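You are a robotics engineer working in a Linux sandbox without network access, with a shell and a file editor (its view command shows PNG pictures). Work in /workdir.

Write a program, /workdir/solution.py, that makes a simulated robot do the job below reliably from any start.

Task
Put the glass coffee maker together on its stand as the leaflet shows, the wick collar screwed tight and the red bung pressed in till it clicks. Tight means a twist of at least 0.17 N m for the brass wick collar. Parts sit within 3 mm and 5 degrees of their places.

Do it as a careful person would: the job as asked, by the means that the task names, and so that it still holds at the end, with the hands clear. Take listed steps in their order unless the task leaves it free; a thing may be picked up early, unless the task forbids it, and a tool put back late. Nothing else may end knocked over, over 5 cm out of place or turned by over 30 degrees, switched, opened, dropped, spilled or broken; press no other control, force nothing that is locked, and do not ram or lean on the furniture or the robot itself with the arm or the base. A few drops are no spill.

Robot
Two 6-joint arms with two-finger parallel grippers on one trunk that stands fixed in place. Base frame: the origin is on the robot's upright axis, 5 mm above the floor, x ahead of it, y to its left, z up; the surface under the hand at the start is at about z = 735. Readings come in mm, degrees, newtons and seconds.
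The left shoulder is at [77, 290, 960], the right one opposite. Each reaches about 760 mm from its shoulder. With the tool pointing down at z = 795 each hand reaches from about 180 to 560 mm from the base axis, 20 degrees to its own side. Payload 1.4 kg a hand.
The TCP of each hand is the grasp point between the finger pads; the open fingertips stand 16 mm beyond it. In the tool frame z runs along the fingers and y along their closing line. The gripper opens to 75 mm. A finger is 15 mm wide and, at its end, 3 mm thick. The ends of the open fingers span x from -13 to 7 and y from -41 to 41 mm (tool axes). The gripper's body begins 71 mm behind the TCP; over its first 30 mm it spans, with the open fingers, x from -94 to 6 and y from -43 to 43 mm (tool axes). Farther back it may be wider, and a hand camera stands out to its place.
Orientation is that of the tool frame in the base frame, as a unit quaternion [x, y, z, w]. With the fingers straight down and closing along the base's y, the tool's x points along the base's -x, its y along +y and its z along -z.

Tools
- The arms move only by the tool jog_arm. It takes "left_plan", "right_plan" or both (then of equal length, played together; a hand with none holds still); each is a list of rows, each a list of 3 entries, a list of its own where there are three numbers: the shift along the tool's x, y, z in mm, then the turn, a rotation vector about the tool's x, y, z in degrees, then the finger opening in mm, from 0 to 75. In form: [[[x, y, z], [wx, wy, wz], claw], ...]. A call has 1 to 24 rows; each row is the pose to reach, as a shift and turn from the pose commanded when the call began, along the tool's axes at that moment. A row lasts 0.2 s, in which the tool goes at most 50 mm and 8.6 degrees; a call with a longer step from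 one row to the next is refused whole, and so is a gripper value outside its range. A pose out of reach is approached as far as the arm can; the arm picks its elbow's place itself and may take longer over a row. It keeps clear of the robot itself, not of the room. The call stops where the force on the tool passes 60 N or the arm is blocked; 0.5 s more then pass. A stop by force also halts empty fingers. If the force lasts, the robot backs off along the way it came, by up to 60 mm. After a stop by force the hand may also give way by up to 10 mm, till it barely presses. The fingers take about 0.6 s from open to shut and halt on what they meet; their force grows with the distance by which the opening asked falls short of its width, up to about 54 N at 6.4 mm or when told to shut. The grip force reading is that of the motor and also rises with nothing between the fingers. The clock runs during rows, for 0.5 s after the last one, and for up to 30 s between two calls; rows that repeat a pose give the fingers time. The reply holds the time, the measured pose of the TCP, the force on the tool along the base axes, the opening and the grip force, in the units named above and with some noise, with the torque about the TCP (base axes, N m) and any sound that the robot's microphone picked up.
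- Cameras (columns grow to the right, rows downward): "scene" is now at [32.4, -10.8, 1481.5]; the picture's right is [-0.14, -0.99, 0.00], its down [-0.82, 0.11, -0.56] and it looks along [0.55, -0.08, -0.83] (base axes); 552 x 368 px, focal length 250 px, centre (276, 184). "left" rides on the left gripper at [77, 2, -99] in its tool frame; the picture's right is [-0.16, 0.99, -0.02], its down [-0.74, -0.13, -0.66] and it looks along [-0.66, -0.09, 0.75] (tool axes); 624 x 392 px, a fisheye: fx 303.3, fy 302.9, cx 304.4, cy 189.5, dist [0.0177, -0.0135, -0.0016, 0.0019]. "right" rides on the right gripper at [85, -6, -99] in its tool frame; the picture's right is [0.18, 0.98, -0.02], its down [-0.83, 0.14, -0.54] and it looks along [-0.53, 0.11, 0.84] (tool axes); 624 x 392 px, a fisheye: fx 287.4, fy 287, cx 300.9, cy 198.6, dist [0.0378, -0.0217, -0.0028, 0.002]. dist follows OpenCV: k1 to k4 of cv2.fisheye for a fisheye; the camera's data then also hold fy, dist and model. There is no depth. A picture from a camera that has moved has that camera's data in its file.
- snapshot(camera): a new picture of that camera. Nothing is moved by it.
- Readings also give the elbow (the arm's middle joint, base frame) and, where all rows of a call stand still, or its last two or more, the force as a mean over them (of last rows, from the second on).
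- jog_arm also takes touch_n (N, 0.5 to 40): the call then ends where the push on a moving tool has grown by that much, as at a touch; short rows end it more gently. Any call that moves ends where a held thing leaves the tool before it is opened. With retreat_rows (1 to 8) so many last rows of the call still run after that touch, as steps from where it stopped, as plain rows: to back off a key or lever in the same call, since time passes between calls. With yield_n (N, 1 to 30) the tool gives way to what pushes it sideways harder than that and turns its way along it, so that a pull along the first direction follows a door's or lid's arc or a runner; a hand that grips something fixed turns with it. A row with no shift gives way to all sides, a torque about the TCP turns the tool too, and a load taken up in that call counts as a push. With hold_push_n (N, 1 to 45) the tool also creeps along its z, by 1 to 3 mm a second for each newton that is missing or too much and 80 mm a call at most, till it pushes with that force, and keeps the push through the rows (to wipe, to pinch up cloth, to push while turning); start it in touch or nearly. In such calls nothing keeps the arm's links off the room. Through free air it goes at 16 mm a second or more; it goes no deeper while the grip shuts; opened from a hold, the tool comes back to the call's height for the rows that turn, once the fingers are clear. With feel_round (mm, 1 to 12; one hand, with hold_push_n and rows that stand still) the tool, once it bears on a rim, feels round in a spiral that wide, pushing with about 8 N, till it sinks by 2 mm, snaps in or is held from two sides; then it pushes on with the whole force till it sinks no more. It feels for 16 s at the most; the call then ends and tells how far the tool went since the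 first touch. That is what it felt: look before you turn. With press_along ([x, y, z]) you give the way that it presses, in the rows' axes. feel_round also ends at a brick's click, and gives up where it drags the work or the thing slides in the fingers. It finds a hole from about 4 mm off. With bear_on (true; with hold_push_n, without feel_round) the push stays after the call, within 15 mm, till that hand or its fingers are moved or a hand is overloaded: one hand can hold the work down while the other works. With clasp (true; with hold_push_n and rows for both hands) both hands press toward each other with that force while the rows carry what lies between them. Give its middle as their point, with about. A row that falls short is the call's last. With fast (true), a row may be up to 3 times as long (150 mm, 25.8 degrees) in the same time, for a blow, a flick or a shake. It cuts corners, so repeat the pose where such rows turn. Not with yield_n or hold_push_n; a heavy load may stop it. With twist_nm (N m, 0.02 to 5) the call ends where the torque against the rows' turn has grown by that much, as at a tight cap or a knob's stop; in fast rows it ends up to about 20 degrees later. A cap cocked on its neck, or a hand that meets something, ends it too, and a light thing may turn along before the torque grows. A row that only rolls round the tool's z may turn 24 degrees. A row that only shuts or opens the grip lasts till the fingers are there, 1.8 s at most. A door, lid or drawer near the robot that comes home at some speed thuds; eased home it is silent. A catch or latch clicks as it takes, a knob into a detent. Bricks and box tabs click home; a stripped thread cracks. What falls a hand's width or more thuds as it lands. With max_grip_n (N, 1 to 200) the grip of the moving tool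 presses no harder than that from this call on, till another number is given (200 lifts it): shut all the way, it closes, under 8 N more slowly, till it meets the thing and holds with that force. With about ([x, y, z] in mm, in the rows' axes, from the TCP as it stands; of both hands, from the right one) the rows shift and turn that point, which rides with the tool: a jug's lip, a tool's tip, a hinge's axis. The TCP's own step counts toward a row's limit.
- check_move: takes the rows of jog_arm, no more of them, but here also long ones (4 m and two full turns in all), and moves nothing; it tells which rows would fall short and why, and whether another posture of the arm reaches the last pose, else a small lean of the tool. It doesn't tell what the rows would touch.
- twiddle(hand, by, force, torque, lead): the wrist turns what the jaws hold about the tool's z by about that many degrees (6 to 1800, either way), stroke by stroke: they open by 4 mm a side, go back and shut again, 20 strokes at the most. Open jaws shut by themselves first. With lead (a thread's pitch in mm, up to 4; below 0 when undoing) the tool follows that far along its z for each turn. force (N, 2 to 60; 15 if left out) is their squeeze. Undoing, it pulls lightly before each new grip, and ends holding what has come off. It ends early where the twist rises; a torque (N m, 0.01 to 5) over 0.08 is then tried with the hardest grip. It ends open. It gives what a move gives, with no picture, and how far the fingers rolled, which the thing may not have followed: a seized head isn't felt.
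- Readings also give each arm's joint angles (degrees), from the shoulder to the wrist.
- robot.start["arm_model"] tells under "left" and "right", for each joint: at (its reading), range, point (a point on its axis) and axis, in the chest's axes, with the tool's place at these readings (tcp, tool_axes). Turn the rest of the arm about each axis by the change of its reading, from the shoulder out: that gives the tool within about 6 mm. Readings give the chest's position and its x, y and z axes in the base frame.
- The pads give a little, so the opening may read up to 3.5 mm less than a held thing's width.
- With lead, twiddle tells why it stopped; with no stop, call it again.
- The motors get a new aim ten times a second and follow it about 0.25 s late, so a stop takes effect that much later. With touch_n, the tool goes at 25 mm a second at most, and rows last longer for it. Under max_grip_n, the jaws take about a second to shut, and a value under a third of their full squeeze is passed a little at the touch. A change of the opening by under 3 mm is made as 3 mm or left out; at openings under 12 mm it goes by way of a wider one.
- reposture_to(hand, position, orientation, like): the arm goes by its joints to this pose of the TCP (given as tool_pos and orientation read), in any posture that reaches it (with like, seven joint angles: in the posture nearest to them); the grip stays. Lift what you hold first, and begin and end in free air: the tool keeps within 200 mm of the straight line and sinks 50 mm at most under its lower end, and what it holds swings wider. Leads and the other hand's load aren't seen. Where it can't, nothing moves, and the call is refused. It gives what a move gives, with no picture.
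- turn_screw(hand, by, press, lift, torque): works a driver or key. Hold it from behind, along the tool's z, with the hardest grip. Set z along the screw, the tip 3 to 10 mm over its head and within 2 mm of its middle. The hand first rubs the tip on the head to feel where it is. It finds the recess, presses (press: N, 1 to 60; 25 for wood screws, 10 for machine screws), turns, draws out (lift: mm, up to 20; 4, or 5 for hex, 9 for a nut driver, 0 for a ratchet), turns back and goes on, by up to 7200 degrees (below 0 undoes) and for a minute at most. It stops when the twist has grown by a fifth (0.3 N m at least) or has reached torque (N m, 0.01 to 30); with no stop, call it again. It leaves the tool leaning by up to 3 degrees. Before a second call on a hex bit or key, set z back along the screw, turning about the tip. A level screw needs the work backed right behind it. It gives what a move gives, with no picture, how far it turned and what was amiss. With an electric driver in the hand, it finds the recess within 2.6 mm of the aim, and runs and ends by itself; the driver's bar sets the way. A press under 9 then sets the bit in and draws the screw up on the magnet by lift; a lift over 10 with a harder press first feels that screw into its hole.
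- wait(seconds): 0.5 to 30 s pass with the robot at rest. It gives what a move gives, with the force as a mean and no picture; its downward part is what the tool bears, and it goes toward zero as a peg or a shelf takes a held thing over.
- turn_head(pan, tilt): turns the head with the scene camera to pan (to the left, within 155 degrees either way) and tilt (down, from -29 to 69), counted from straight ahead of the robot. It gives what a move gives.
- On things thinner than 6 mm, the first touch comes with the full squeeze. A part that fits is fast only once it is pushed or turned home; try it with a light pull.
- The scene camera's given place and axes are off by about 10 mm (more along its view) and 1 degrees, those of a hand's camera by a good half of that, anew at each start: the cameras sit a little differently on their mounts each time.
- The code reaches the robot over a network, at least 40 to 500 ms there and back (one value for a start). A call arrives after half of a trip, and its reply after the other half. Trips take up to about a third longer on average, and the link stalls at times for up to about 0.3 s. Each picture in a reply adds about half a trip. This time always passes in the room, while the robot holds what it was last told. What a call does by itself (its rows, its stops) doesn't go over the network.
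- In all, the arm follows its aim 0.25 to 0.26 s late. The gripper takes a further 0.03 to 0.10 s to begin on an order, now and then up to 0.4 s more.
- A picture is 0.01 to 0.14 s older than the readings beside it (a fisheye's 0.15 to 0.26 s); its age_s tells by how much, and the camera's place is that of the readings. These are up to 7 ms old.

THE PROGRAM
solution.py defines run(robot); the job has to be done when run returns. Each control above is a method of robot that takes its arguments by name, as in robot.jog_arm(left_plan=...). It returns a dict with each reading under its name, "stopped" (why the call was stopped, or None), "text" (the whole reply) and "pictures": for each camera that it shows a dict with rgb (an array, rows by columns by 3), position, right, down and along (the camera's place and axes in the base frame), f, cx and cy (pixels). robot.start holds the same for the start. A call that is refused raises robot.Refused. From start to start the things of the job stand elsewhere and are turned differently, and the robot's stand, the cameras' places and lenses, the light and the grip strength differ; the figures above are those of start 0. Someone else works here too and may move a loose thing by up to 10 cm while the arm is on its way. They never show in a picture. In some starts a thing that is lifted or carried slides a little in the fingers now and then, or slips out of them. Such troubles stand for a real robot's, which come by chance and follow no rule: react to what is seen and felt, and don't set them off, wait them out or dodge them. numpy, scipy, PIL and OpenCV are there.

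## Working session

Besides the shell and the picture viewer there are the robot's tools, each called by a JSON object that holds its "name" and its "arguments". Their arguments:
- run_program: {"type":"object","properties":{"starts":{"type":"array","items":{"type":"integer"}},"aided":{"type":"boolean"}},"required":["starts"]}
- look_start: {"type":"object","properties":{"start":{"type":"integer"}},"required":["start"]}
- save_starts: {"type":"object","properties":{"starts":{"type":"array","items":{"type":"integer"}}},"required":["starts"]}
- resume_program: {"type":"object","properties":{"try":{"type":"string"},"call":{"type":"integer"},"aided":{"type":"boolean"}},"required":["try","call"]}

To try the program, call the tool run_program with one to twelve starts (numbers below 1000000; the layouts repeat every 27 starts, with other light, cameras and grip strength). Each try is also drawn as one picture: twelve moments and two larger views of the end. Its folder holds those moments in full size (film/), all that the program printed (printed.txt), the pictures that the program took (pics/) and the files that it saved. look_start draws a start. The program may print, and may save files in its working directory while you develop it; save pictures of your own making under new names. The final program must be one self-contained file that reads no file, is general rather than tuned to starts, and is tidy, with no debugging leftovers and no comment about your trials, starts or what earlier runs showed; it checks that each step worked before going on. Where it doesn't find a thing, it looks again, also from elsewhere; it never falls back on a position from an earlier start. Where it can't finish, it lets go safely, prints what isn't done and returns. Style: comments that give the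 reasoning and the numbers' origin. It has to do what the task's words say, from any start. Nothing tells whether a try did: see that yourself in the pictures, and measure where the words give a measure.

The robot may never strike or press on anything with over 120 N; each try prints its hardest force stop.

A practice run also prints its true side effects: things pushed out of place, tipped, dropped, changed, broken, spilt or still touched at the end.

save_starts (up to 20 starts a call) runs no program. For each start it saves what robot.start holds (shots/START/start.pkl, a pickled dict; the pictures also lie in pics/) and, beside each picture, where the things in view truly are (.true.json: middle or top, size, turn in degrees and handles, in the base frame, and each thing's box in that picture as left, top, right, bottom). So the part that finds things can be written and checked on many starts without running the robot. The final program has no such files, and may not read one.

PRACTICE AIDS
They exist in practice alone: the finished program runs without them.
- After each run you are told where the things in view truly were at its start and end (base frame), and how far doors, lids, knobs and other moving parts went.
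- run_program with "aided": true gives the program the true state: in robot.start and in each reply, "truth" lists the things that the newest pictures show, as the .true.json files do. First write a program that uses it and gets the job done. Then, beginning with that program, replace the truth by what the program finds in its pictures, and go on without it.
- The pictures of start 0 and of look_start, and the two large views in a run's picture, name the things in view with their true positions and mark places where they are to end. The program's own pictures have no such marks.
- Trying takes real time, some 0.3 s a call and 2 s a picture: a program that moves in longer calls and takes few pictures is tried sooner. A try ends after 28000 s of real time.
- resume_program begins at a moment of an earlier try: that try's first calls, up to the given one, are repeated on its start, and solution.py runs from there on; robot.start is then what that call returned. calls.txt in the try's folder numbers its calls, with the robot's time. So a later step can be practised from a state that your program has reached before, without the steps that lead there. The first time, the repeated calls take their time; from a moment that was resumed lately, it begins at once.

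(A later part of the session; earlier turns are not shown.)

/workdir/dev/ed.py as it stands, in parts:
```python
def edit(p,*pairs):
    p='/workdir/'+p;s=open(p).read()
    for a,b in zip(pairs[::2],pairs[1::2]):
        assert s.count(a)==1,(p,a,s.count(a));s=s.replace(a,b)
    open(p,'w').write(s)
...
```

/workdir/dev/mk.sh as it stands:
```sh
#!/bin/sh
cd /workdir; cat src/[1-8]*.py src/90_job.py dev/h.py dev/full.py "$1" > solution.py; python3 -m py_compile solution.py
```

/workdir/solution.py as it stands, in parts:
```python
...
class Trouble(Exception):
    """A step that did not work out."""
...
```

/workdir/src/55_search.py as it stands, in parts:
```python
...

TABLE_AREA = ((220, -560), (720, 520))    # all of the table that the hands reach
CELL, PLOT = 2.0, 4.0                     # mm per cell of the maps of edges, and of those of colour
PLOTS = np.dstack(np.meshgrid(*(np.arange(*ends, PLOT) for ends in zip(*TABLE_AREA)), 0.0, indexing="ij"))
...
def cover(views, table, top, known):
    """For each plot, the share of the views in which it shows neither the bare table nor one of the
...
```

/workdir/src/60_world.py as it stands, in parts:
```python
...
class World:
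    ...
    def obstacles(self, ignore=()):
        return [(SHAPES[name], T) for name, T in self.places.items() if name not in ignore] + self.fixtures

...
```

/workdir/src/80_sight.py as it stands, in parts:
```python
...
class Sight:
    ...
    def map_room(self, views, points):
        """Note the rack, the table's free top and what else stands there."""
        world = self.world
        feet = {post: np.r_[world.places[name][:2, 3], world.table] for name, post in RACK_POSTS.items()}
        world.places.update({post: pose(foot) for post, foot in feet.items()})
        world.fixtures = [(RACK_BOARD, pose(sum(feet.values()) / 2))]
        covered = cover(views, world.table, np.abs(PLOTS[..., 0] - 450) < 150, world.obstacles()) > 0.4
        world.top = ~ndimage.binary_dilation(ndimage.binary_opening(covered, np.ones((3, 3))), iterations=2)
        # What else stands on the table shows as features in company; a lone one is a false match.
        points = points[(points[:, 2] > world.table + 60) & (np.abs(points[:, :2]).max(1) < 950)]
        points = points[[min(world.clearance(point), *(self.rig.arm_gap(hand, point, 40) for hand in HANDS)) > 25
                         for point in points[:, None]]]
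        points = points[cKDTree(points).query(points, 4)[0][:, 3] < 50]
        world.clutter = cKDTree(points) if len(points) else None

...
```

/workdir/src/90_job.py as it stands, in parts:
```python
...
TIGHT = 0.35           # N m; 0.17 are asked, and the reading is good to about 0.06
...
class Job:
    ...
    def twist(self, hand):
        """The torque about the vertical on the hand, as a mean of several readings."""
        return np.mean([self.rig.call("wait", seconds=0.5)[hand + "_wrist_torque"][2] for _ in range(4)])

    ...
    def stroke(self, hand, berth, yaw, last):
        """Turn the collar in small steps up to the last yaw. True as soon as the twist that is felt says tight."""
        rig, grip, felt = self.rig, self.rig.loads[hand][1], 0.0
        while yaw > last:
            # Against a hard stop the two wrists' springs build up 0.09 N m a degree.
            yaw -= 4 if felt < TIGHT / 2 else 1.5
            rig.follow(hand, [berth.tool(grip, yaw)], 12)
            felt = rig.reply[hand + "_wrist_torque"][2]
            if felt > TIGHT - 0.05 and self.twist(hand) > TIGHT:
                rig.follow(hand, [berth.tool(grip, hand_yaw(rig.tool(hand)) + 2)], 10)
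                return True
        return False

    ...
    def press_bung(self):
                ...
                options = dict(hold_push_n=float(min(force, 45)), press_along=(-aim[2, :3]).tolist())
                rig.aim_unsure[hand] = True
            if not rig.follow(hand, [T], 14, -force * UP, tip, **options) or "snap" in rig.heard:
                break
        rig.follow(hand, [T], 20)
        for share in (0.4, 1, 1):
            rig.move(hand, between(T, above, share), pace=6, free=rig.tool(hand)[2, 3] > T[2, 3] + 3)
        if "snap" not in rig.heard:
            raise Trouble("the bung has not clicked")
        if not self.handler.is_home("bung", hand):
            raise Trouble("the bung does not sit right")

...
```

```bash
cd /workdir && cat src/*.py > solution.py && python3 -m py_compile solution.py && head -30 solution.py && wc solution.py && ls runs | sed 's/.*_start//' | sort -n | uniq | tr '\n' ' '
```

```text
"""Puts the glass coffee maker together on its stand, in the leaflet's order.

The wick collar is screwed onto the burner, the burner is slid under the stand's ring and the globe
set into that ring; the bung is pressed into the globe till it clicks; then come the funnel, the
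filter rod and the lid.

The arms' readings are off by far more than the 3 mm that the job allows, so the program first
calibrates both arms on what their cameras see from many postures. It finds each part by fitting
its shape to the edges in the pictures, measures it again in the fingers and over its seat, and
checks it once it has let go. A step that goes wrong is tried again after a new look at the table.
"""

from collections import namedtuple
from functools import lru_cache
from itertools import combinations, product

import cv2
import numpy as np
from scipy import ndimage, sparse
from scipy.sparse.csgraph import connected_components
from scipy.spatial import cKDTree
from scipy.spatial.transform import Rotation

HANDS = ("left", "right")
SIDE = {"left": 1.0, "right": -1.0}
OTHER = {"left": "right", "right": "left"}
UP = np.array([0.0, 0.0, 1.0])
BASE = np.eye(4)


  2620  17278 140104 solution.py
0 1 2 3 4 5 6 7 8 9 10 11 12 13 27 28 29 30 31 32 33 34 35 36 37 38 39 40 58 61 63 
```

{"name": "run_program", "arguments": {"starts": [54,55,59,62,65,66]}}

```text
start 54: the program ran to its end; ended at 1350 s after 783 calls; force stops 0; side effects: none; picture: runs/041_start54/film.png
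truly, at the start (base frame, mm): coffee maker stand middle [521.0, -139.0, 780.0], turned -68.0 degrees; copper spirit burner middle [402.0, -326.0, 754.0], turned -110.0 degrees; glass globe middle [481.0, 211.0, 798.0], turned -94.0 degrees; glass funnel middle [585.0, -363.0, 846.0], turned -88.0 degrees; blue filter rod middle [582.0, -273.0, 801.0], turned -88.0 degrees; black funnel lid middle [390.0, 116.0, 753.0], turned -119.0 degrees; brass wick collar middle [497.0, 34.0, 746.0], turned -81.0 degrees; red rubber bung middle [396.0, 20.0, 749.0], turned -116.0 degrees
truly, at the end (base frame, mm): coffee maker stand middle [521.0, -139.0, 780.0], turned -68.0 degrees; copper spirit burner middle [533.0, -136.0, 768.0], turned 97.0 degrees; glass globe middle [532.0, -135.0, 874.0], turned -119.0 degrees; glass funnel middle [532.0, -136.0, 944.0], turned -63.0 degrees; blue filter rod middle [532.0, -136.0, 984.0], turned -63.0 degrees; black funnel lid middle [531.0, -137.0, 1051.0], turned -151.0 degrees; brass wick collar middle [533.0, -136.0, 790.0], turned 171.0 degrees; red rubber bung middle [532.0, -135.0, 935.0], turned -139.0 degrees
Sliding the burner under the ring: the lamp slipped out of the right hand
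The coffee maker is put together.

start 55: the program ran to its end; ended at 1033 s after 601 calls; force stops 0; side effects: none; picture: runs/041_start55/film.png
truly, at the start (base frame, mm): coffee maker stand middle [501.0, -148.0, 783.0], turned -115.0 degrees; copper spirit burner middle [388.0, 40.0, 757.0], turned -111.0 degrees; glass globe middle [562.0, 204.0, 800.0], turned -55.0 degrees; glass funnel middle [561.0, -427.0, 849.0], turned -97.0 degrees; blue filter rod middle [571.0, -337.0, 804.0], turned -97.0 degrees; black funnel lid middle [360.0, -328.0, 755.0], turned -87.0 degrees; brass wick collar middle [464.0, 143.0, 749.0], turned -80.0 degrees; red rubber bung middle [602.0, -64.0, 751.0], turned -120.0 degrees
truly, at the end (base frame, mm): coffee maker stand middle [501.0, -148.0, 783.0], turned -115.0 degrees; copper spirit burner middle [513.0, -154.0, 771.0], turned 20.0 degrees; glass globe middle [513.0, -153.0, 876.0], turned -91.0 degrees; glass funnel middle [513.0, -153.0, 947.0], turned -64.0 degrees; blue filter rod middle [513.0, -152.0, 987.0], turned -65.0 degrees; black funnel lid middle [513.0, -152.0, 1054.0], turned -18.0 degrees; brass wick collar middle [513.0, -154.0, 793.0], turned 48.0 degrees; red rubber bung middle [513.0, -153.0, 938.0], turned -132.0 degrees
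The coffee maker is put together.

start 59: the program ran to its end; ended at 1090 s after 640 calls; force stops 0; side effects: none; picture: runs/041_start59/film.png
truly, at the start (base frame, mm): coffee maker stand middle [481.0, -97.0, 777.0], turned -100.0 degrees; copper spirit burner middle [474.0, 51.0, 751.0], turned -88.0 degrees; glass globe middle [563.0, 192.0, 795.0], turned -85.0 degrees; glass funnel middle [538.0, -348.0, 843.0], turned -92.0 degrees; blue filter rod middle [541.0, -258.0, 798.0], turned -92.0 degrees; black funnel lid middle [352.0, -208.0, 750.0], turned -114.0 degrees; brass wick collar middle [395.0, 153.0, 743.0], turned -114.0 degrees; red rubber bung middle [463.0, 165.0, 746.0], turned -101.0 degrees; leaflet middle [735.0, 159.0, 865.0], turned -89.0 degrees
truly, at the end (base frame, mm): coffee maker stand middle [481.0, -97.0, 777.0], turned -100.0 degrees; copper spirit burner middle [493.0, -98.0, 765.0], turned 108.0 degrees; glass globe middle [492.0, -98.0, 871.0], turned -117.0 degrees; glass funnel middle [492.0, -98.0, 941.0], turned -61.0 degrees; blue filter rod middle [492.0, -98.0, 981.0], turned -61.0 degrees; black funnel lid middle [492.0, -98.0, 1048.0], turned -136.0 degrees; brass wick collar middle [493.0, -98.0, 787.0], turned 60.0 degrees; red rubber bung middle [492.0, -98.0, 932.0], turned -123.0 degrees
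The coffee maker is put together.

start 62: the program ran to its end; ended at 1059 s after 638 calls; force stops 0; side effects: none; picture: runs/041_start62/film.png
truly, at the start (base frame, mm): coffee maker stand middle [488.0, -115.0, 780.0], turned -54.0 degrees; copper spirit burner middle [431.0, 90.0, 754.0], turned -92.0 degrees; glass globe middle [597.0, 179.0, 798.0], turned -124.0 degrees; glass funnel middle [489.0, -369.0, 846.0], turned -95.0 degrees; blue filter rod middle [498.0, -279.0, 801.0], turned -95.0 degrees; black funnel lid middle [377.0, -334.0, 753.0], turned -106.0 degrees; brass wick collar middle [502.0, 147.0, 746.0], turned -144.0 degrees; red rubber bung middle [378.0, 186.0, 749.0], turned -92.0 degrees
truly, at the end (base frame, mm): coffee maker stand middle [488.0, -115.0, 780.0], turned -54.0 degrees; copper spirit burner middle [499.0, -107.0, 768.0], turned 141.0 degrees; glass globe middle [498.0, -108.0, 874.0], turned -153.0 degrees; glass funnel middle [498.0, -108.0, 945.0], turned -63.0 degrees; blue filter rod middle [498.0, -109.0, 984.0], turned -65.0 degrees; black funnel lid middle [498.0, -109.0, 1051.0], turned -47.0 degrees; brass wick collar middle [499.0, -107.0, 791.0], turned 170.0 degrees; red rubber bung middle [498.0, -108.0, 935.0], turned -125.0 degrees
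The coffee maker is put together.

start 65: the program ran to its end; ended at 1347 s after 690 calls; force stops 0; side effects: none; picture: runs/041_start65/film.png
truly, at the start (base frame, mm): coffee maker stand middle [492.0, 55.0, 781.0], turned -80.0 degrees; copper spirit burner middle [429.0, 154.0, 755.0], turned -60.0 degrees; glass globe middle [527.0, 275.0, 799.0], turned -101.0 degrees; glass funnel middle [575.0, -273.0, 847.0], turned -84.0 degrees; black funnel lid middle [365.0, -148.0, 754.0], turned -121.0 degrees; brass wick collar middle [530.0, 176.0, 747.0], turned -108.0 degrees; red rubber bung middle [328.0, 192.0, 750.0], turned -67.0 degrees
truly, at the end (base frame, mm): coffee maker stand middle [492.0, 55.0, 781.0], turned -80.0 degrees; copper spirit burner middle [502.0, 57.0, 769.0], turned -172.0 degrees; glass globe middle [504.0, 57.0, 875.0], turned -127.0 degrees; glass funnel middle [504.0, 57.0, 945.0], turned -47.0 degrees; blue filter rod middle [504.0, 57.0, 985.0], turned -58.0 degrees; black funnel lid middle [504.0, 57.0, 1052.0], turned -93.0 degrees; brass wick collar middle [502.0, 57.0, 791.0], turned 72.0 degrees; red rubber bung middle [504.0, 57.0, 936.0], turned -91.0 degrees
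The coffee maker is put together.

start 66: the program ran to its end; ended at 1116 s after 668 calls; force stops 0; side effects: none; picture: runs/041_start66/film.png
truly, at the start (base frame, mm): coffee maker stand middle [503.0, -31.0, 781.0], turned -106.0 degrees; copper spirit burner middle [437.0, 88.0, 755.0], turned -93.0 degrees; glass globe middle [459.0, 324.0, 798.0], turned -81.0 degrees; glass funnel middle [558.0, -294.0, 847.0], turned -88.0 degrees; blue filter rod middle [554.0, -205.0, 802.0], turned -88.0 degrees; black funnel lid middle [439.0, -254.0, 753.0], turned -134.0 degrees; brass wick collar middle [515.0, 125.0, 747.0], turned -82.0 degrees; red rubber bung middle [302.0, 139.0, 749.0], turned -50.0 degrees; leaflet middle [712.0, 276.0, 868.0], turned -98.0 degrees
truly, at the end (base frame, mm): coffee maker stand middle [503.0, -31.0, 781.0], turned -106.0 degrees; copper spirit burner middle [515.0, -35.0, 769.0], turned -164.0 degrees; glass globe middle [515.0, -35.0, 874.0], turned -121.0 degrees; glass funnel middle [514.0, -35.0, 945.0], turned -50.0 degrees; blue filter rod middle [515.0, -35.0, 985.0], turned -69.0 degrees; black funnel lid middle [515.0, -34.0, 1051.0], turned -111.0 degrees; brass wick collar middle [515.0, -35.0, 791.0], turned -103.0 degrees; red rubber bung middle [515.0, -35.0, 935.0], turned -80.0 degrees
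The coffee maker is put together.
```

```bash
cd /workdir; ls runs/041_start54 runs/041_start54/film; cat runs/041_start54/printed.txt; sed -n '200,215p' runs/041_start54/calls.txt | cut -c1-260; grep -i -c snap runs/041_start54/calls.txt; df -h . | tail -1
```

```text
runs/041_start54:
calls.txt
film
film.png
pics
printed.txt
solution.py

runs/041_start54/film:
00_0s.png
01_41s.png
02_80s.png
03_153s.png
04_225s.png
05_317s.png
06_486s.png
07_676s.png
08_878s.png
09_1026s.png
10_1208s.png
11_1350s.png
Sliding the burner under the ring: the lamp slipped out of the right hand
The coffee maker is put together.
200 332.9 s jog_arm
201 334.8 s jog_arm
202 336.4 s jog_arm
203 342.0 s jog_arm
204 344.2 s jog_arm
205 345.4 s wait
206 345.5 s snapshot
207 347.9 s jog_arm
208 349.5 s jog_arm
209 351.0 s jog_arm
210 352.4 s jog_arm
211 357.9 s jog_arm
212 361.7 s jog_arm
213 363.6 s jog_arm
214 365.2 s jog_arm
215 370.7 s jog_arm
175
/dev/vda        252G  6.6G   75G   9% /
```

View /workdir/runs/041_start54/film.png

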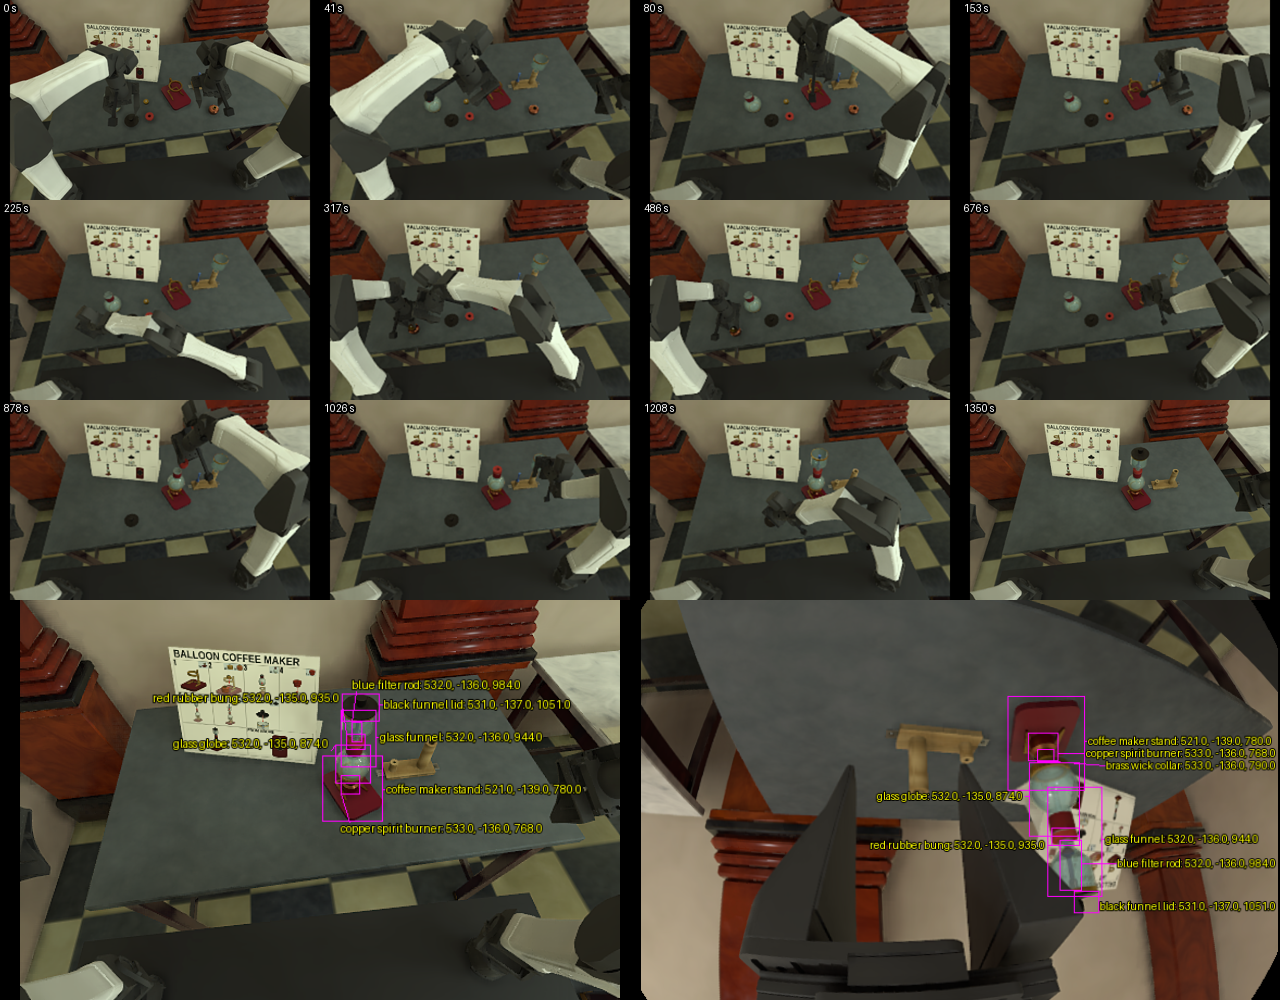

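```bash
cd /workdir && python3 - <<'E'
exec(open('dev/ed.py').read())
edit('src/90_job.py','''            if felt > TIGHT - 0.05 and self.twist(hand) > TIGHT:
''','''            if felt > TIGHT - 0.05 and (twist := self.twist(hand)) > TIGHT:
                print(f"The wick collar holds a twist of {twist:.2f} N m.")
''','''            raise Trouble("the bung has not clicked")
''','''            raise Trouble("the bung has not clicked")
        print("The bung has clicked.")
''')
E
cat src/*.py > solution.py && python3 -m py_compile solution.py && python3 dev/lint.py solution.py && grep -h -i "snap" runs/039_*/dbg.txt | cut -c1-200 | head -12
cat > dev/judge.py <<'E'
import re,sys,numpy as np
txt=open(sys.argv[1]).read()
want={'burner':-12,'collar':10.3,'globe':93.6,'bung':154.7,'funnel':164.2,'rod':204,'lid':270.7}
for line in txt.strip().splitlines():
    tag,rest=line.split(':',1)
    d={m[0].split()[-1]:(np.array(eval(m[1])),float(m[2])) for m in re.findall(r'([a-z ]+) middle (\[[^\]]*\]), turned (-?[\d.]+)',rest)}
    s,y=d['stand'];a=np.radians(y+90);c=s[:2]+12.1*np.array([np.cos(a),np.sin(a)])
    print(tag,' '.join('%s %.1f/%+.1f'%(n[:3],np.linalg.norm(d[n][0][:2]-c),d[n][0][2]-s[2]-h) for n,h in want.items()))
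E
```

```text
unused run
unused global run
unused attrs set()
   ! 441 {'stopped': 'stopped in row 4 (right hand): the arm was blocked (hand on something outside); the commanded pose is now the measured one', 'heard': 'snap'}
   ! 475 {'heard': 'snap'}
   ! 464 {'heard': 'snap'}
   ! 495 {'heard': 'snap'}
   ! 455 {'heard': 'snap'}
   ! 462 {'heard': 'snap'}
   ! 475 {'heard': 'snap'}
   ! 423 {'heard': 'snap'}
   ! 481 {'heard': 'snap'}
```

{"name": "run_program", "arguments": {"starts": [14,15,16,17,18,19,20,21,22,23]}}

```text
start 14: the program ran to its end; ended at 673 s after 362 calls; force stops 0; side effects: none; picture: runs/042_start14/film.png
truly, at the start (base frame, mm): coffee maker stand middle [550.0, 161.0, 794.0], turned -74.0 degrees; copper spirit burner middle [357.0, 49.0, 768.0], turned -58.0 degrees; glass globe middle [365.0, 338.0, 811.0], turned -40.0 degrees; glass funnel middle [765.0, -54.0, 860.0], turned -44.0 degrees; blue filter rod middle [700.0, 8.0, 815.0], turned -44.0 degrees; black funnel lid middle [586.0, -134.0, 766.0], turned -86.0 degrees; brass wick collar middle [365.0, 188.0, 760.0], turned -72.0 degrees; red rubber bung middle [246.0, 295.0, 762.0], turned -22.0 degrees; leaflet middle [466.0, 549.0, 882.0], turned -58.0 degrees
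truly, at the end (base frame, mm): coffee maker stand middle [550.0, 161.0, 794.0], turned -74.0 degrees; copper spirit burner middle [357.0, 49.0, 768.0], turned -58.0 degrees; glass globe middle [365.0, 338.0, 811.0], turned -40.0 degrees; glass funnel middle [765.0, -54.0, 860.0], turned -44.0 degrees; blue filter rod middle [700.0, 8.0, 815.0], turned -44.0 degrees; black funnel lid middle [586.0, -134.0, 766.0], turned -86.0 degrees; brass wick collar middle [365.0, 188.0, 760.0], turned -72.0 degrees; red rubber bung middle [246.0, 295.0, 762.0], turned -22.0 degrees; leaflet middle [466.0, 549.0, 882.0], turned -58.0 degrees
Finding the parts: cannot find the stand and the rack
Finding the parts: cannot find the stand and the rack
Finding the parts: cannot find the stand and the rack
Finding the parts: cannot find the stand and the rack
Finding the parts: cannot find the stand and the rack
Not done: Finding the parts; Screwing the wick collar tight; Sliding the burner under the ring; Making way for the glassware; Setting the globe into the ring; Setting the bung into the globe; Pressing the bung in; Putting the funnel through the bung; Putting the filter rod into the funnel; Putting the lid on.

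start 15: the program ran to its end; ended at 1213 s after 653 calls; force stops 0; side effects: none; picture: runs/042_start15/film.png
truly, at the start (base frame, mm): coffee maker stand middle [487.0, -69.0, 788.0], turned -84.0 degrees; copper spirit burner middle [340.0, 78.0, 762.0], turned -86.0 degrees; glass globe middle [564.0, 266.0, 805.0], turned -110.0 degrees; glass funnel middle [554.0, -337.0, 854.0], turned -90.0 degrees; blue filter rod middle [554.0, -248.0, 809.0], turned -90.0 degrees; black funnel lid middle [389.0, -276.0, 760.0], turned -88.0 degrees; brass wick collar middle [491.0, 77.0, 754.0], turned -110.0 degrees; red rubber bung middle [440.0, 164.0, 756.0], turned -121.0 degrees
truly, at the end (base frame, mm): coffee maker stand middle [487.0, -69.0, 788.0], turned -84.0 degrees; copper spirit burner middle [499.0, -67.0, 776.0], turned 34.0 degrees; glass globe middle [500.0, -68.0, 881.0], turned -146.0 degrees; glass funnel middle [500.0, -68.0, 952.0], turned -59.0 degrees; blue filter rod middle [500.0, -69.0, 991.0], turned -60.0 degrees; black funnel lid middle [501.0, -69.0, 1058.0], turned -34.0 degrees; brass wick collar middle [499.0, -67.0, 798.0], turned -77.0 degrees; red rubber bung middle [500.0, -68.0, 942.0], turned -144.0 degrees
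The wick collar holds a twist of 0.48 N m.
The bung has clicked.
Putting the filter rod into the funnel: the rod sticks in the funnel
The coffee maker is put together.

start 16: the program ran to its end; ended at 1289 s after 713 calls; force stops 1, the hardest at 60 N; side effects: none; picture: runs/042_start16/film.png
truly, at the start (base frame, mm): coffee maker stand middle [467.0, -76.0, 783.0], turned -66.0 degrees; copper spirit burner middle [415.0, 87.0, 757.0], turned -80.0 degrees; glass globe middle [465.0, 203.0, 800.0], turned -73.0 degrees; glass funnel middle [488.0, -367.0, 849.0], turned -96.0 degrees; blue filter rod middle [497.0, -278.0, 804.0], turned -96.0 degrees; black funnel lid middle [310.0, -253.0, 755.0], turned -114.0 degrees; brass wick collar middle [369.0, 229.0, 749.0], turned -80.0 degrees; red rubber bung middle [580.0, 131.0, 751.0], turned -93.0 degrees
truly, at the end (base frame, mm): coffee maker stand middle [467.0, -76.0, 783.0], turned -66.0 degrees; copper spirit burner middle [478.0, -70.0, 771.0], turned -111.0 degrees; glass globe middle [478.0, -71.0, 876.0], turned -110.0 degrees; glass funnel middle [478.0, -71.0, 947.0], turned -56.0 degrees; blue filter rod middle [478.0, -71.0, 987.0], turned -71.0 degrees; black funnel lid middle [477.0, -71.0, 1053.0], turned -89.0 degrees; brass wick collar middle [478.0, -70.0, 793.0], turned -53.0 degrees; red rubber bung middle [478.0, -71.0, 937.0], turned -117.0 degrees
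Screwing the wick collar tight: the left arm did not get through
The wick collar holds a twist of 0.35 N m.
The bung has clicked.
The coffee maker is put together.

start 17: the program ran to its end; ended at 1269 s after 674 calls; force stops 0; side effects: none; picture: runs/042_start17/film.png
truly, at the start (base frame, mm): coffee maker stand middle [518.0, -71.0, 781.0], turned -67.0 degrees; copper spirit burner middle [306.0, 77.0, 755.0], turned -93.0 degrees; glass globe middle [516.0, 175.0, 798.0], turned -126.0 degrees; glass funnel middle [525.0, -349.0, 847.0], turned -91.0 degrees; blue filter rod middle [526.0, -259.0, 802.0], turned -91.0 degrees; black funnel lid middle [369.0, -265.0, 753.0], turned -88.0 degrees; brass wick collar middle [448.0, 117.0, 747.0], turned -119.0 degrees; red rubber bung middle [362.0, 172.0, 749.0], turned -48.0 degrees
truly, at the end (base frame, mm): coffee maker stand middle [518.0, -71.0, 781.0], turned -67.0 degrees; copper spirit burner middle [530.0, -65.0, 769.0], turned 128.0 degrees; glass globe middle [530.0, -67.0, 874.0], turned -148.0 degrees; glass funnel middle [530.0, -67.0, 945.0], turned -58.0 degrees; blue filter rod middle [530.0, -67.0, 985.0], turned -71.0 degrees; black funnel lid middle [529.0, -68.0, 1051.0], turned -97.0 degrees; brass wick collar middle [530.0, -65.0, 791.0], turned 145.0 degrees; red rubber bung middle [530.0, -67.0, 935.0], turned -79.0 degrees
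The wick collar holds a twist of 0.36 N m.
The bung has clicked.
Putting the filter rod into the funnel: the rod sticks in the funnel
The coffee maker is put together.

start 18: the program ran to its end; ended at 1177 s after 644 calls; force stops 0; side effects: none; picture: runs/042_start18/film.png
truly, at the start (base frame, mm): coffee maker stand middle [493.0, 23.0, 791.0], turned -56.0 degrees; copper spirit burner middle [345.0, 143.0, 765.0], turned -70.0 degrees; glass globe middle [468.0, 312.0, 808.0], turned -61.0 degrees; glass funnel middle [510.0, -262.0, 857.0], turned -88.0 degrees; blue filter rod middle [506.0, -172.0, 812.0], turned -88.0 degrees; black funnel lid middle [318.0, -183.0, 763.0], turned -86.0 degrees; brass wick collar middle [530.0, 204.0, 757.0], turned -106.0 degrees; red rubber bung middle [277.0, 291.0, 759.0], turned -99.0 degrees; leaflet middle [705.0, 361.0, 879.0], turned -84.0 degrees
truly, at the end (base frame, mm): coffee maker stand middle [493.0, 23.0, 791.0], turned -56.0 degrees; copper spirit burner middle [503.0, 29.0, 779.0], turned 152.0 degrees; glass globe middle [504.0, 29.0, 884.0], turned -104.0 degrees; glass funnel middle [505.0, 29.0, 955.0], turned -58.0 degrees; blue filter rod middle [505.0, 29.0, 995.0], turned -62.0 degrees; black funnel lid middle [505.0, 29.0, 1061.0], turned -55.0 degrees; brass wick collar middle [503.0, 29.0, 801.0], turned 174.0 degrees; red rubber bung middle [504.0, 29.0, 945.0], turned -137.0 degrees
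The wick collar holds a twist of 0.42 N m.
The bung has clicked.
Putting the filter rod into the funnel: the rod sticks in the funnel
The coffee maker is put together.

start 19: the program ran to its end; ended at 1547 s after 693 calls; force stops 0; side effects: none; picture: runs/042_start19/film.png
truly, at the start (base frame, mm): coffee maker stand middle [526.0, -115.0, 776.0], turned -90.0 degrees; copper spirit burner middle [414.0, 59.0, 750.0], turned -89.0 degrees; glass globe middle [555.0, 271.0, 793.0], turned -107.0 degrees; glass funnel middle [542.0, -330.0, 842.0], turned -92.0 degrees; blue filter rod middle [546.0, -240.0, 797.0], turned -92.0 degrees; black funnel lid middle [352.0, -165.0, 748.0], turned -68.0 degrees; brass wick collar middle [360.0, 200.0, 742.0], turned -69.0 degrees; red rubber bung middle [550.0, 150.0, 744.0], turned -90.0 degrees; leaflet middle [806.0, 276.0, 863.0], turned -91.0 degrees
truly, at the end (base frame, mm): coffee maker stand middle [526.0, -115.0, 776.0], turned -90.0 degrees; copper spirit burner middle [539.0, -114.0, 764.0], turned -122.0 degrees; glass globe middle [539.0, -114.0, 869.0], turned -144.0 degrees; glass funnel middle [539.0, -115.0, 940.0], turned -68.0 degrees; blue filter rod middle [539.0, -114.0, 980.0], turned -78.0 degrees; black funnel lid middle [538.0, -114.0, 1046.0], turned -85.0 degrees; brass wick collar middle [539.0, -114.0, 786.0], turned -122.0 degrees; red rubber bung middle [539.0, -114.0, 930.0], turned -114.0 degrees
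The wick collar holds a twist of 0.38 N m.
The bung has clicked.
The coffee maker is put together.

start 20: the program ran to its end; ended at 1254 s after 679 calls; force stops 0; side effects: none; picture: runs/042_start20/film.png
truly, at the start (base frame, mm): coffee maker stand middle [473.0, -106.0, 783.0], turned -56.0 degrees; copper spirit burner middle [372.0, 187.0, 757.0], turned -116.0 degrees; glass globe middle [514.0, 183.0, 801.0], turned -66.0 degrees; glass funnel middle [514.0, -373.0, 849.0], turned -95.0 degrees; blue filter rod middle [522.0, -283.0, 804.0], turned -95.0 degrees; black funnel lid middle [375.0, -263.0, 756.0], turned -94.0 degrees; brass wick collar middle [590.0, -19.0, 749.0], turned -103.0 degrees; red rubber bung middle [397.0, 104.0, 752.0], turned -106.0 degrees
truly, at the end (base frame, mm): coffee maker stand middle [473.0, -106.0, 783.0], turned -56.0 degrees; copper spirit burner middle [483.0, -98.0, 771.0], turned 123.0 degrees; glass globe middle [483.0, -99.0, 877.0], turned -97.0 degrees; glass funnel middle [484.0, -100.0, 948.0], turned -58.0 degrees; blue filter rod middle [484.0, -100.0, 987.0], turned -72.0 degrees; black funnel lid middle [483.0, -100.0, 1054.0], turned -76.0 degrees; brass wick collar middle [483.0, -98.0, 794.0], turned 116.0 degrees; red rubber bung middle [483.0, -99.0, 938.0], turned -131.0 degrees
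The wick collar holds a twist of 0.40 N m.
The bung has clicked.
The coffee maker is put together.

start 21: the program ran to its end; ended at 1058 s after 596 calls; force stops 0; side effects: none; picture: runs/042_start21/film.png
truly, at the start (base frame, mm): coffee maker stand middle [481.0, -75.0, 789.0], turned -100.0 degrees; copper spirit burner middle [358.0, 67.0, 763.0], turned -77.0 degrees; glass globe middle [537.0, 182.0, 806.0], turned -104.0 degrees; glass funnel middle [468.0, -300.0, 855.0], turned -94.0 degrees; blue filter rod middle [475.0, -211.0, 810.0], turned -94.0 degrees; black funnel lid middle [281.0, -61.0, 761.0], turned -95.0 degrees; brass wick collar middle [468.0, 94.0, 755.0], turned -78.0 degrees; red rubber bung middle [302.0, 285.0, 757.0], turned -57.0 degrees
truly, at the end (base frame, mm): coffee maker stand middle [481.0, -75.0, 789.0], turned -100.0 degrees; copper spirit burner middle [493.0, -77.0, 777.0], turned -159.0 degrees; glass globe middle [493.0, -77.0, 882.0], turned -133.0 degrees; glass funnel middle [493.0, -78.0, 953.0], turned -67.0 degrees; blue filter rod middle [493.0, -77.0, 993.0], turned -72.0 degrees; black funnel lid middle [493.0, -77.0, 1059.0], turned -144.0 degrees; brass wick collar middle [493.0, -77.0, 799.0], turned -172.0 degrees; red rubber bung middle [493.0, -77.0, 943.0], turned -102.0 degrees
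The wick collar holds a twist of 0.42 N m.
The bung has clicked.
The coffee maker is put together.

start 22: the program ran to its end; ended at 1162 s after 674 calls; force stops 0; side effects: none; picture: runs/042_start22/film.png
truly, at the start (base frame, mm): coffee maker stand middle [492.0, -29.0, 785.0], turned -108.0 degrees; copper spirit burner middle [330.0, 0.0, 759.0], turned -74.0 degrees; glass globe middle [526.0, 290.0, 803.0], turned -110.0 degrees; glass funnel middle [548.0, -316.0, 851.0], turned -91.0 degrees; blue filter rod middle [550.0, -226.0, 806.0], turned -91.0 degrees; black funnel lid middle [412.0, -204.0, 758.0], turned -93.0 degrees; brass wick collar middle [560.0, 118.0, 751.0], turned -99.0 degrees; red rubber bung middle [326.0, 163.0, 754.0], turned -102.0 degrees
truly, at the end (base frame, mm): coffee maker stand middle [492.0, -29.0, 785.0], turned -108.0 degrees; copper spirit burner middle [503.0, -34.0, 773.0], turned -136.0 degrees; glass globe middle [504.0, -33.0, 879.0], turned -146.0 degrees; glass funnel middle [503.0, -34.0, 949.0], turned -54.0 degrees; blue filter rod middle [503.0, -34.0, 989.0], turned -75.0 degrees; black funnel lid middle [504.0, -34.0, 1056.0], turned -76.0 degrees; brass wick collar middle [503.0, -34.0, 795.0], turned -174.0 degrees; red rubber bung middle [504.0, -33.0, 940.0], turned -132.0 degrees
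The wick collar holds a twist of 0.45 N m.
The bung has clicked.
Putting the funnel through the bung: the funnel does not sit right
The coffee maker is put together.

start 23: the program ran to its end; ended at 1266 s after 669 calls; force stops 0; side effects: none; picture: runs/042_start23/film.png
truly, at the start (base frame, mm): coffee maker stand middle [479.0, -61.0, 788.0], turned -93.0 degrees; copper spirit burner middle [372.0, 77.0, 762.0], turned -98.0 degrees; glass globe middle [557.0, 194.0, 805.0], turned -68.0 degrees; glass funnel middle [520.0, -370.0, 854.0], turned -96.0 degrees; blue filter rod middle [530.0, -281.0, 809.0], turned -96.0 degrees; black funnel lid middle [362.0, -244.0, 760.0], turned -81.0 degrees; brass wick collar middle [348.0, 195.0, 754.0], turned -122.0 degrees; red rubber bung middle [536.0, 108.0, 756.0], turned -121.0 degrees
truly, at the end (base frame, mm): coffee maker stand middle [479.0, -61.0, 788.0], turned -93.0 degrees; copper spirit burner middle [491.0, -61.0, 776.0], turned -155.0 degrees; glass globe middle [490.0, -62.0, 881.0], turned -96.0 degrees; glass funnel middle [490.0, -62.0, 952.0], turned -58.0 degrees; blue filter rod middle [490.0, -63.0, 991.0], turned -59.0 degrees; black funnel lid middle [490.0, -63.0, 1058.0], turned -59.0 degrees; brass wick collar middle [491.0, -61.0, 798.0], turned 165.0 degrees; red rubber bung middle [490.0, -62.0, 942.0], turned -106.0 degrees
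The wick collar holds a twist of 0.36 N m.
The bung has clicked.
The coffee maker is put together.
```

View /workdir/runs/042_start14/film.png

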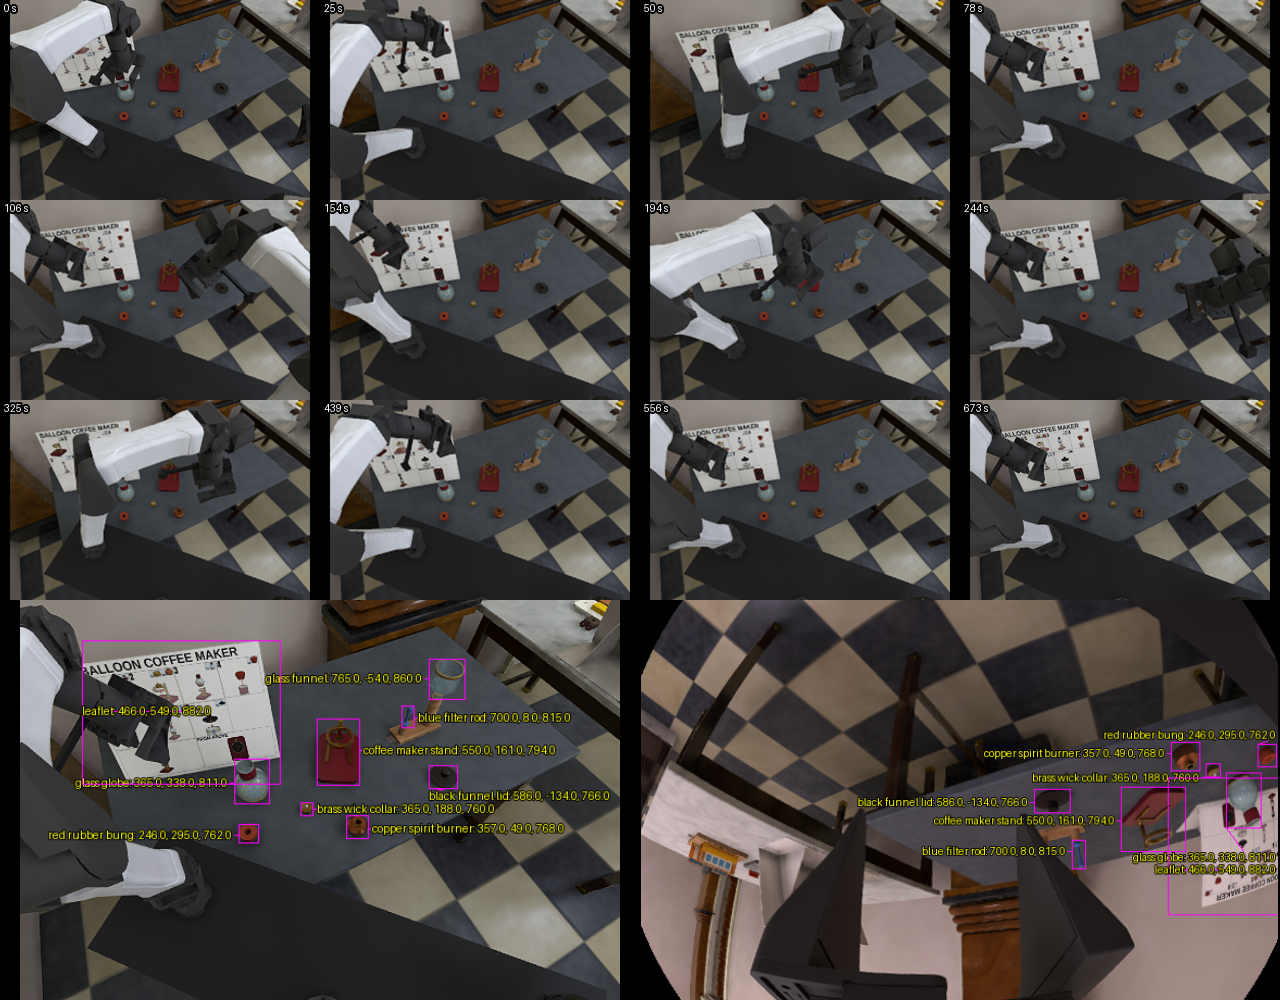

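View /workdir/runs/042_start16/film.png

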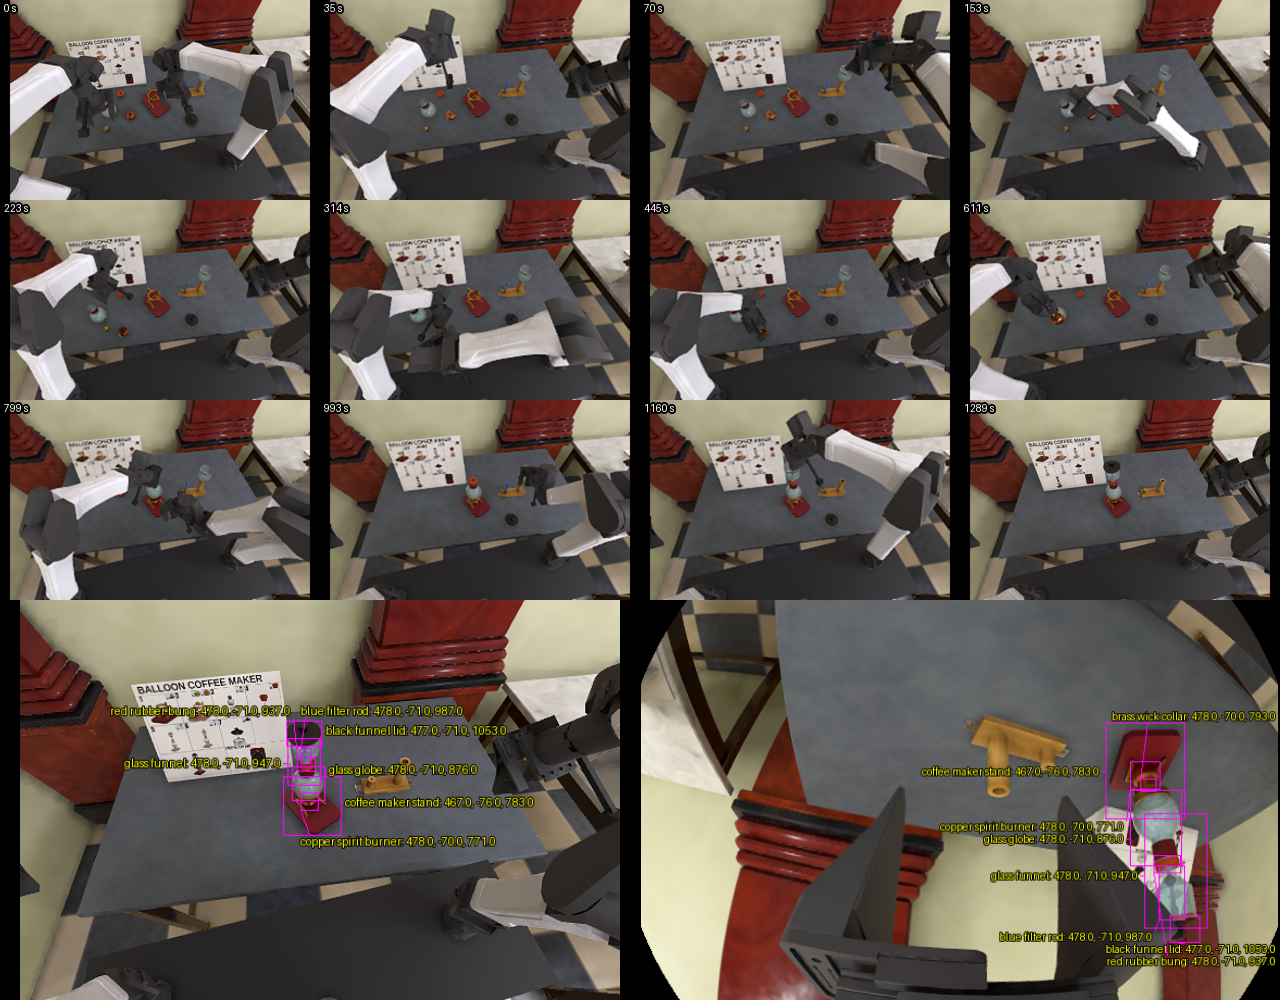

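```bash
cd /workdir; cp solution.py dev/final_042.py; grep -v -E "jog_arm$|wait$|snapshot$" runs/042_start16/calls.txt | head; ls runs/042_start16/pics | head -20; ls runs/042_start16/pics | wc -l; cat dev/dry.py
```

```text
000_left.json
000_left.png
000_right.json
000_right.png
000_scene.json
000_scene.png
009_left.json
009_left.png
012_left.json
012_left.png
016_left.json
016_left.png
020_left.json
020_left.png
024_left.json
024_left.png
027_left.json
027_left.png
031_left.json
031_left.png
314
exec(open('/workdir/dev/vw.py').read())
import traceback
STIFFNESS=STIFFNESS*1e9;FRICTION=FRICTION*0;TREMOR=TREMOR*0;BACKLASH=BACKLASH*0
class Stub:
    def __init__(s,r,h): s.hands={h:r.tool(h) for h in HANDS};s.loads={};s.name=h;s.T=r.tool(h)
def fit_shape(shape,start,*a,**k): return Fit(start,0.8,100)
Sight.sighting=lambda s,v,n,f=BASE:(v,f,[])
VERB=os.environ.get('V')
def job_for(s,edit=None):
    st=pickle.load(open(glob.glob(f'runs/01[45]_start{s}')[0]+'/survey.pkl','rb'))[0];E,places,table,clutter=pickle.load(open(f'dev/w{s}.pkl','rb'))
    j=Job(type('R0',(),dict(start=st)));r=j.rig;w=j.world;r.reply=dict(r.reply);r.n=0;r.looks=0;r.rows=0
    for h in HANDS: r.models[h].error[:]=E[h];r.motors[h]=r.aim[h]=r.solve(h,hand_pose(h,*REST))
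    w.table=table;w.places={k:v.copy() for k,v in places.items()};w.loose=set(places)-{'funnel','rod'};w.clutter=None if clutter is None else cKDTree(getattr(clutter,'data',clutter))
    w.top=PLOTS[...,0]>270
    feet={p:np.r_[w.places[name][:2,3],w.table] for name,p in RACK_POSTS.items()};w.places.update({p:pose(f) for p,f in feet.items()})
    w.fixtures=[(RACK_BOARD,pose(sum(feet.values())/2))]
    if edit: edit(w)
    def jog(h,aims,**o):
        r.n+=1;r.rows+=len(aims);r.motors[h]=r.aim[h]=aims[-1];r.reply[h+'_wrist_torque']=[0,0,1];return True
    def grip(h,o,**k):
        r.opening[h]=float(o);wd=o
        if o==0:
            tip=apply(r.tool(h),[0,0,6]);near=[n for n,T in w.places.items() if n in HOLDS and np.linalg.norm(apply(T,hold_for(n,grip_pitch(spun(inverse(r.tool(h))@T,0))).height*UP)-tip)<12]
            wd=hold_for(near[0],grip_pitch(inverse(r.tool(h))@w.places[near[0]])).width if near else 52 if OTHER[h] in r.loads else 0
        r.reply[h+'_width']=wd;r.n+=1;return wd
    def look(h): r.looks+=1;return Stub(r,h)
    r.jog,r.grip,r.look,r.call=jog,grip,look,lambda *a,**k:r.reply;r.heard='snap'
    return j
NOTES=[]
def note(cls,n,f):
    g=getattr(cls,n)
    def k(s,*a,**kw):
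        out=g(s,*a,**kw);t=f(s,out,*a,**kw)
        if t: NOTES.append(t)
        return out
    setattr(cls,n,k)
note(Handler,'pick',lambda s,o,n,p:f'{n}:{p.hand[0]}{p.pitch:.0f}({p.score:.0f})')
note(Handler,'put',lambda s,o,h,p:f'put{p[0][0]:.0f},{p[0][1]:.0f}'+(f'/{p.tilt:.0f}' if p.tilt else ''))
note(Job,'push_stance',lambda s,o,d:f'push:{o[0][0]}')
note(Sight,'watch',lambda s,o,h,p,count=2,*a,**k:f'w{len(o)}' if len(o)<count else '')
note(Handler,'release',lambda s,o,h:(f'drop{(s.world.places["rod"][2,3]-s.home("rod")[2]):.0f}' if 'rod' in s.world.places and s.world.places['rod'][2,3]>s.world.table+100 and 'lid' in s.world.loose else ''))
_ex=Rig.explore
def ex(*a):
    t=time.time();w=_ex(*a);NOTES.append(f'RRT{w and len(w)}/{time.time()-t:.1f}s');return w
Rig.explore=staticmethod(ex)
_route=Rig.route
def route(s,h,goal):
    w=_route(s,h,goal)
    if w is None and VERB:
        M=s.models[h]
        for q in (s.motors[h],goal): T=M.true_chain(q)[0];print('  noway',h,q.round(),T[:3,3].round(),'room %.1f'%s.clearance(h,q),s.width(h),list(s.loads.values())[0][0] if s.loads else '')
        print('  ',{k:v[:2,3].round().tolist() for k,v in s.world.places.items()},s.tool(OTHER[h])[:3,3].round())
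    return w
Rig.route=route
def dry(s,edit=None):
    j=job_for(s,edit);NOTES.clear();t=time.time();w=j.world;P=w.places['stand']
    try:
        for text,step in j.steps()[1:]: step()
    except Exception as e:
        NOTES.append('FAIL '+text+': '+repr(e))
        if not isinstance(e,Trouble) or VERB: print(' < '.join(f'{f.name}:{f.lineno}' for f in traceback.extract_tb(e.__traceback__)[::-1]))
    print(s,P[:2,3].round(),round(bearing(P[:3,0])),f'{time.time()-t:.0f}s calls {j.rig.n} rows {j.rig.rows} looks {j.rig.looks}',*NOTES,flush=True)
if __name__=='__main__':
    for s in sys.argv[1:]: dry(int(s))
```

```bash
cd /workdir && python3 - <<'E'
exec(open('dev/ed.py').read())
edit('src/55_search.py','TABLE_AREA = ((220, -560), (720, 520))    # all of the table that the hands reach','TABLE_AREA = ((180, -600), (860, 600))    # all that the hands reach, however the table is turned')
edit('src/80_sight.py','''        covered = cover(views, world.table, np.abs(PLOTS[..., 0] - 450) < 150, world.obstacles()) > 0.4
''','''        # What lies between the parts is sure to be the table, and tells its colour.
        among = Delaunay([T[:2, 3] for T in world.places.values()]).find_simplex(PLOTS[..., :2]) >= 0
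        covered = cover(views, world.table, among, world.obstacles()) > 0.4
''')
edit('src/10_geometry.py','from scipy.spatial import cKDTree','from scipy.spatial import Delaunay, cKDTree')
E
echo "def run(robot): go(robot,None,0,0)" > dev/x22.py; sh dev/mk.sh dev/x22.py; cat dev/vw.py | head -30
```

```text
exec(open('/workdir/dev/lib.py').read())
def tpose(t): return pose(t['centre'][:2]+[t['foot_top_z'][0]],turn([0,0,t['yaw']+90]))@pose([12.1,0,0]) if 'stand' in t['name'] else pose(t['centre'][:2]+[t['foot_top_z'][0]])
def loads(run):
    st,L,truth=pickle.load(open(f'{run}/survey.pkl','rb'));M={h:ArmModel(st,h) for h in HANDS}
    return st,M,[View(l['name'],l['picture'],M,l['joints'],l['widths']) for l in L],truth
def grid(ims,cols,out='v/a.png'):
    H=max(i.shape[0] for i in ims);W=max(i.shape[1] for i in ims);rows=-(-len(ims)//cols)
    g=np.zeros((rows*H,cols*W,3),np.uint8)
    for k,i in enumerate(ims): g[k//cols*H:k//cols*H+i.shape[0],k%cols*W:k%cols*W+i.shape[1]]=i
    cv2.imwrite(out,g[...,::-1])
def lab(im,t):
    im=np.ascontiguousarray(im);cv2.putText(im,str(t),(4,14),0,0.5,(255,255,0),1);return im
def bright(im,g=0.7): return (255*(im/255.)**g).astype(np.uint8)
def overlay(v,items,half=None,others=(),size=400,dots=True):
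    shape,T=items[0];c=v.pixels(apply(T,[0,0,shape.height/2]))
    if half is None: half=1.25*max(shape.radius*1.2,shape.height/2)*300/np.linalg.norm(T[:3,3]-v.T[:3,3])
    sc=size/2/half
    A=np.array([[-sc,0,size/2+sc*c[0]],[0,-sc,size/2+sc*c[1]]]) if v.name!='scene' else np.array([[sc,0,size/2-sc*c[0]],[0,sc,size/2-sc*c[1]]])
    im=bright(cv2.warpAffine(v.rgb,A,(size,size),flags=cv2.INTER_CUBIC)).copy()
    for k,(shape,T) in enumerate(items if dots else []):
        P,_=visible_edges(v,shape,T,list(others)+[it for j,it in enumerate(items) if j!=k])
        for p in v.pixels(apply(T,P))@A[:,:2].T+A[:,2]: cv2.circle(im,tuple(np.round(p*16).astype(int)),14,(0,255,0) if k==0 else (0,255,255),-1,cv2.LINE_AA,4)
    return im
I4=np.eye(4)
def calibrated(s):
    run=glob.glob(f'runs/01[45]_start{s}')[0];st,M,V,truth=loads(run);E,X=pickle.load(open(f'{run}/cal.pkl','rb'))
    for h in HANDS: M[h].error[:]=E[h]
    for v in V: v.place();v.mask_gripper()
    return st,M,V,truth,X
def offline(s):
```

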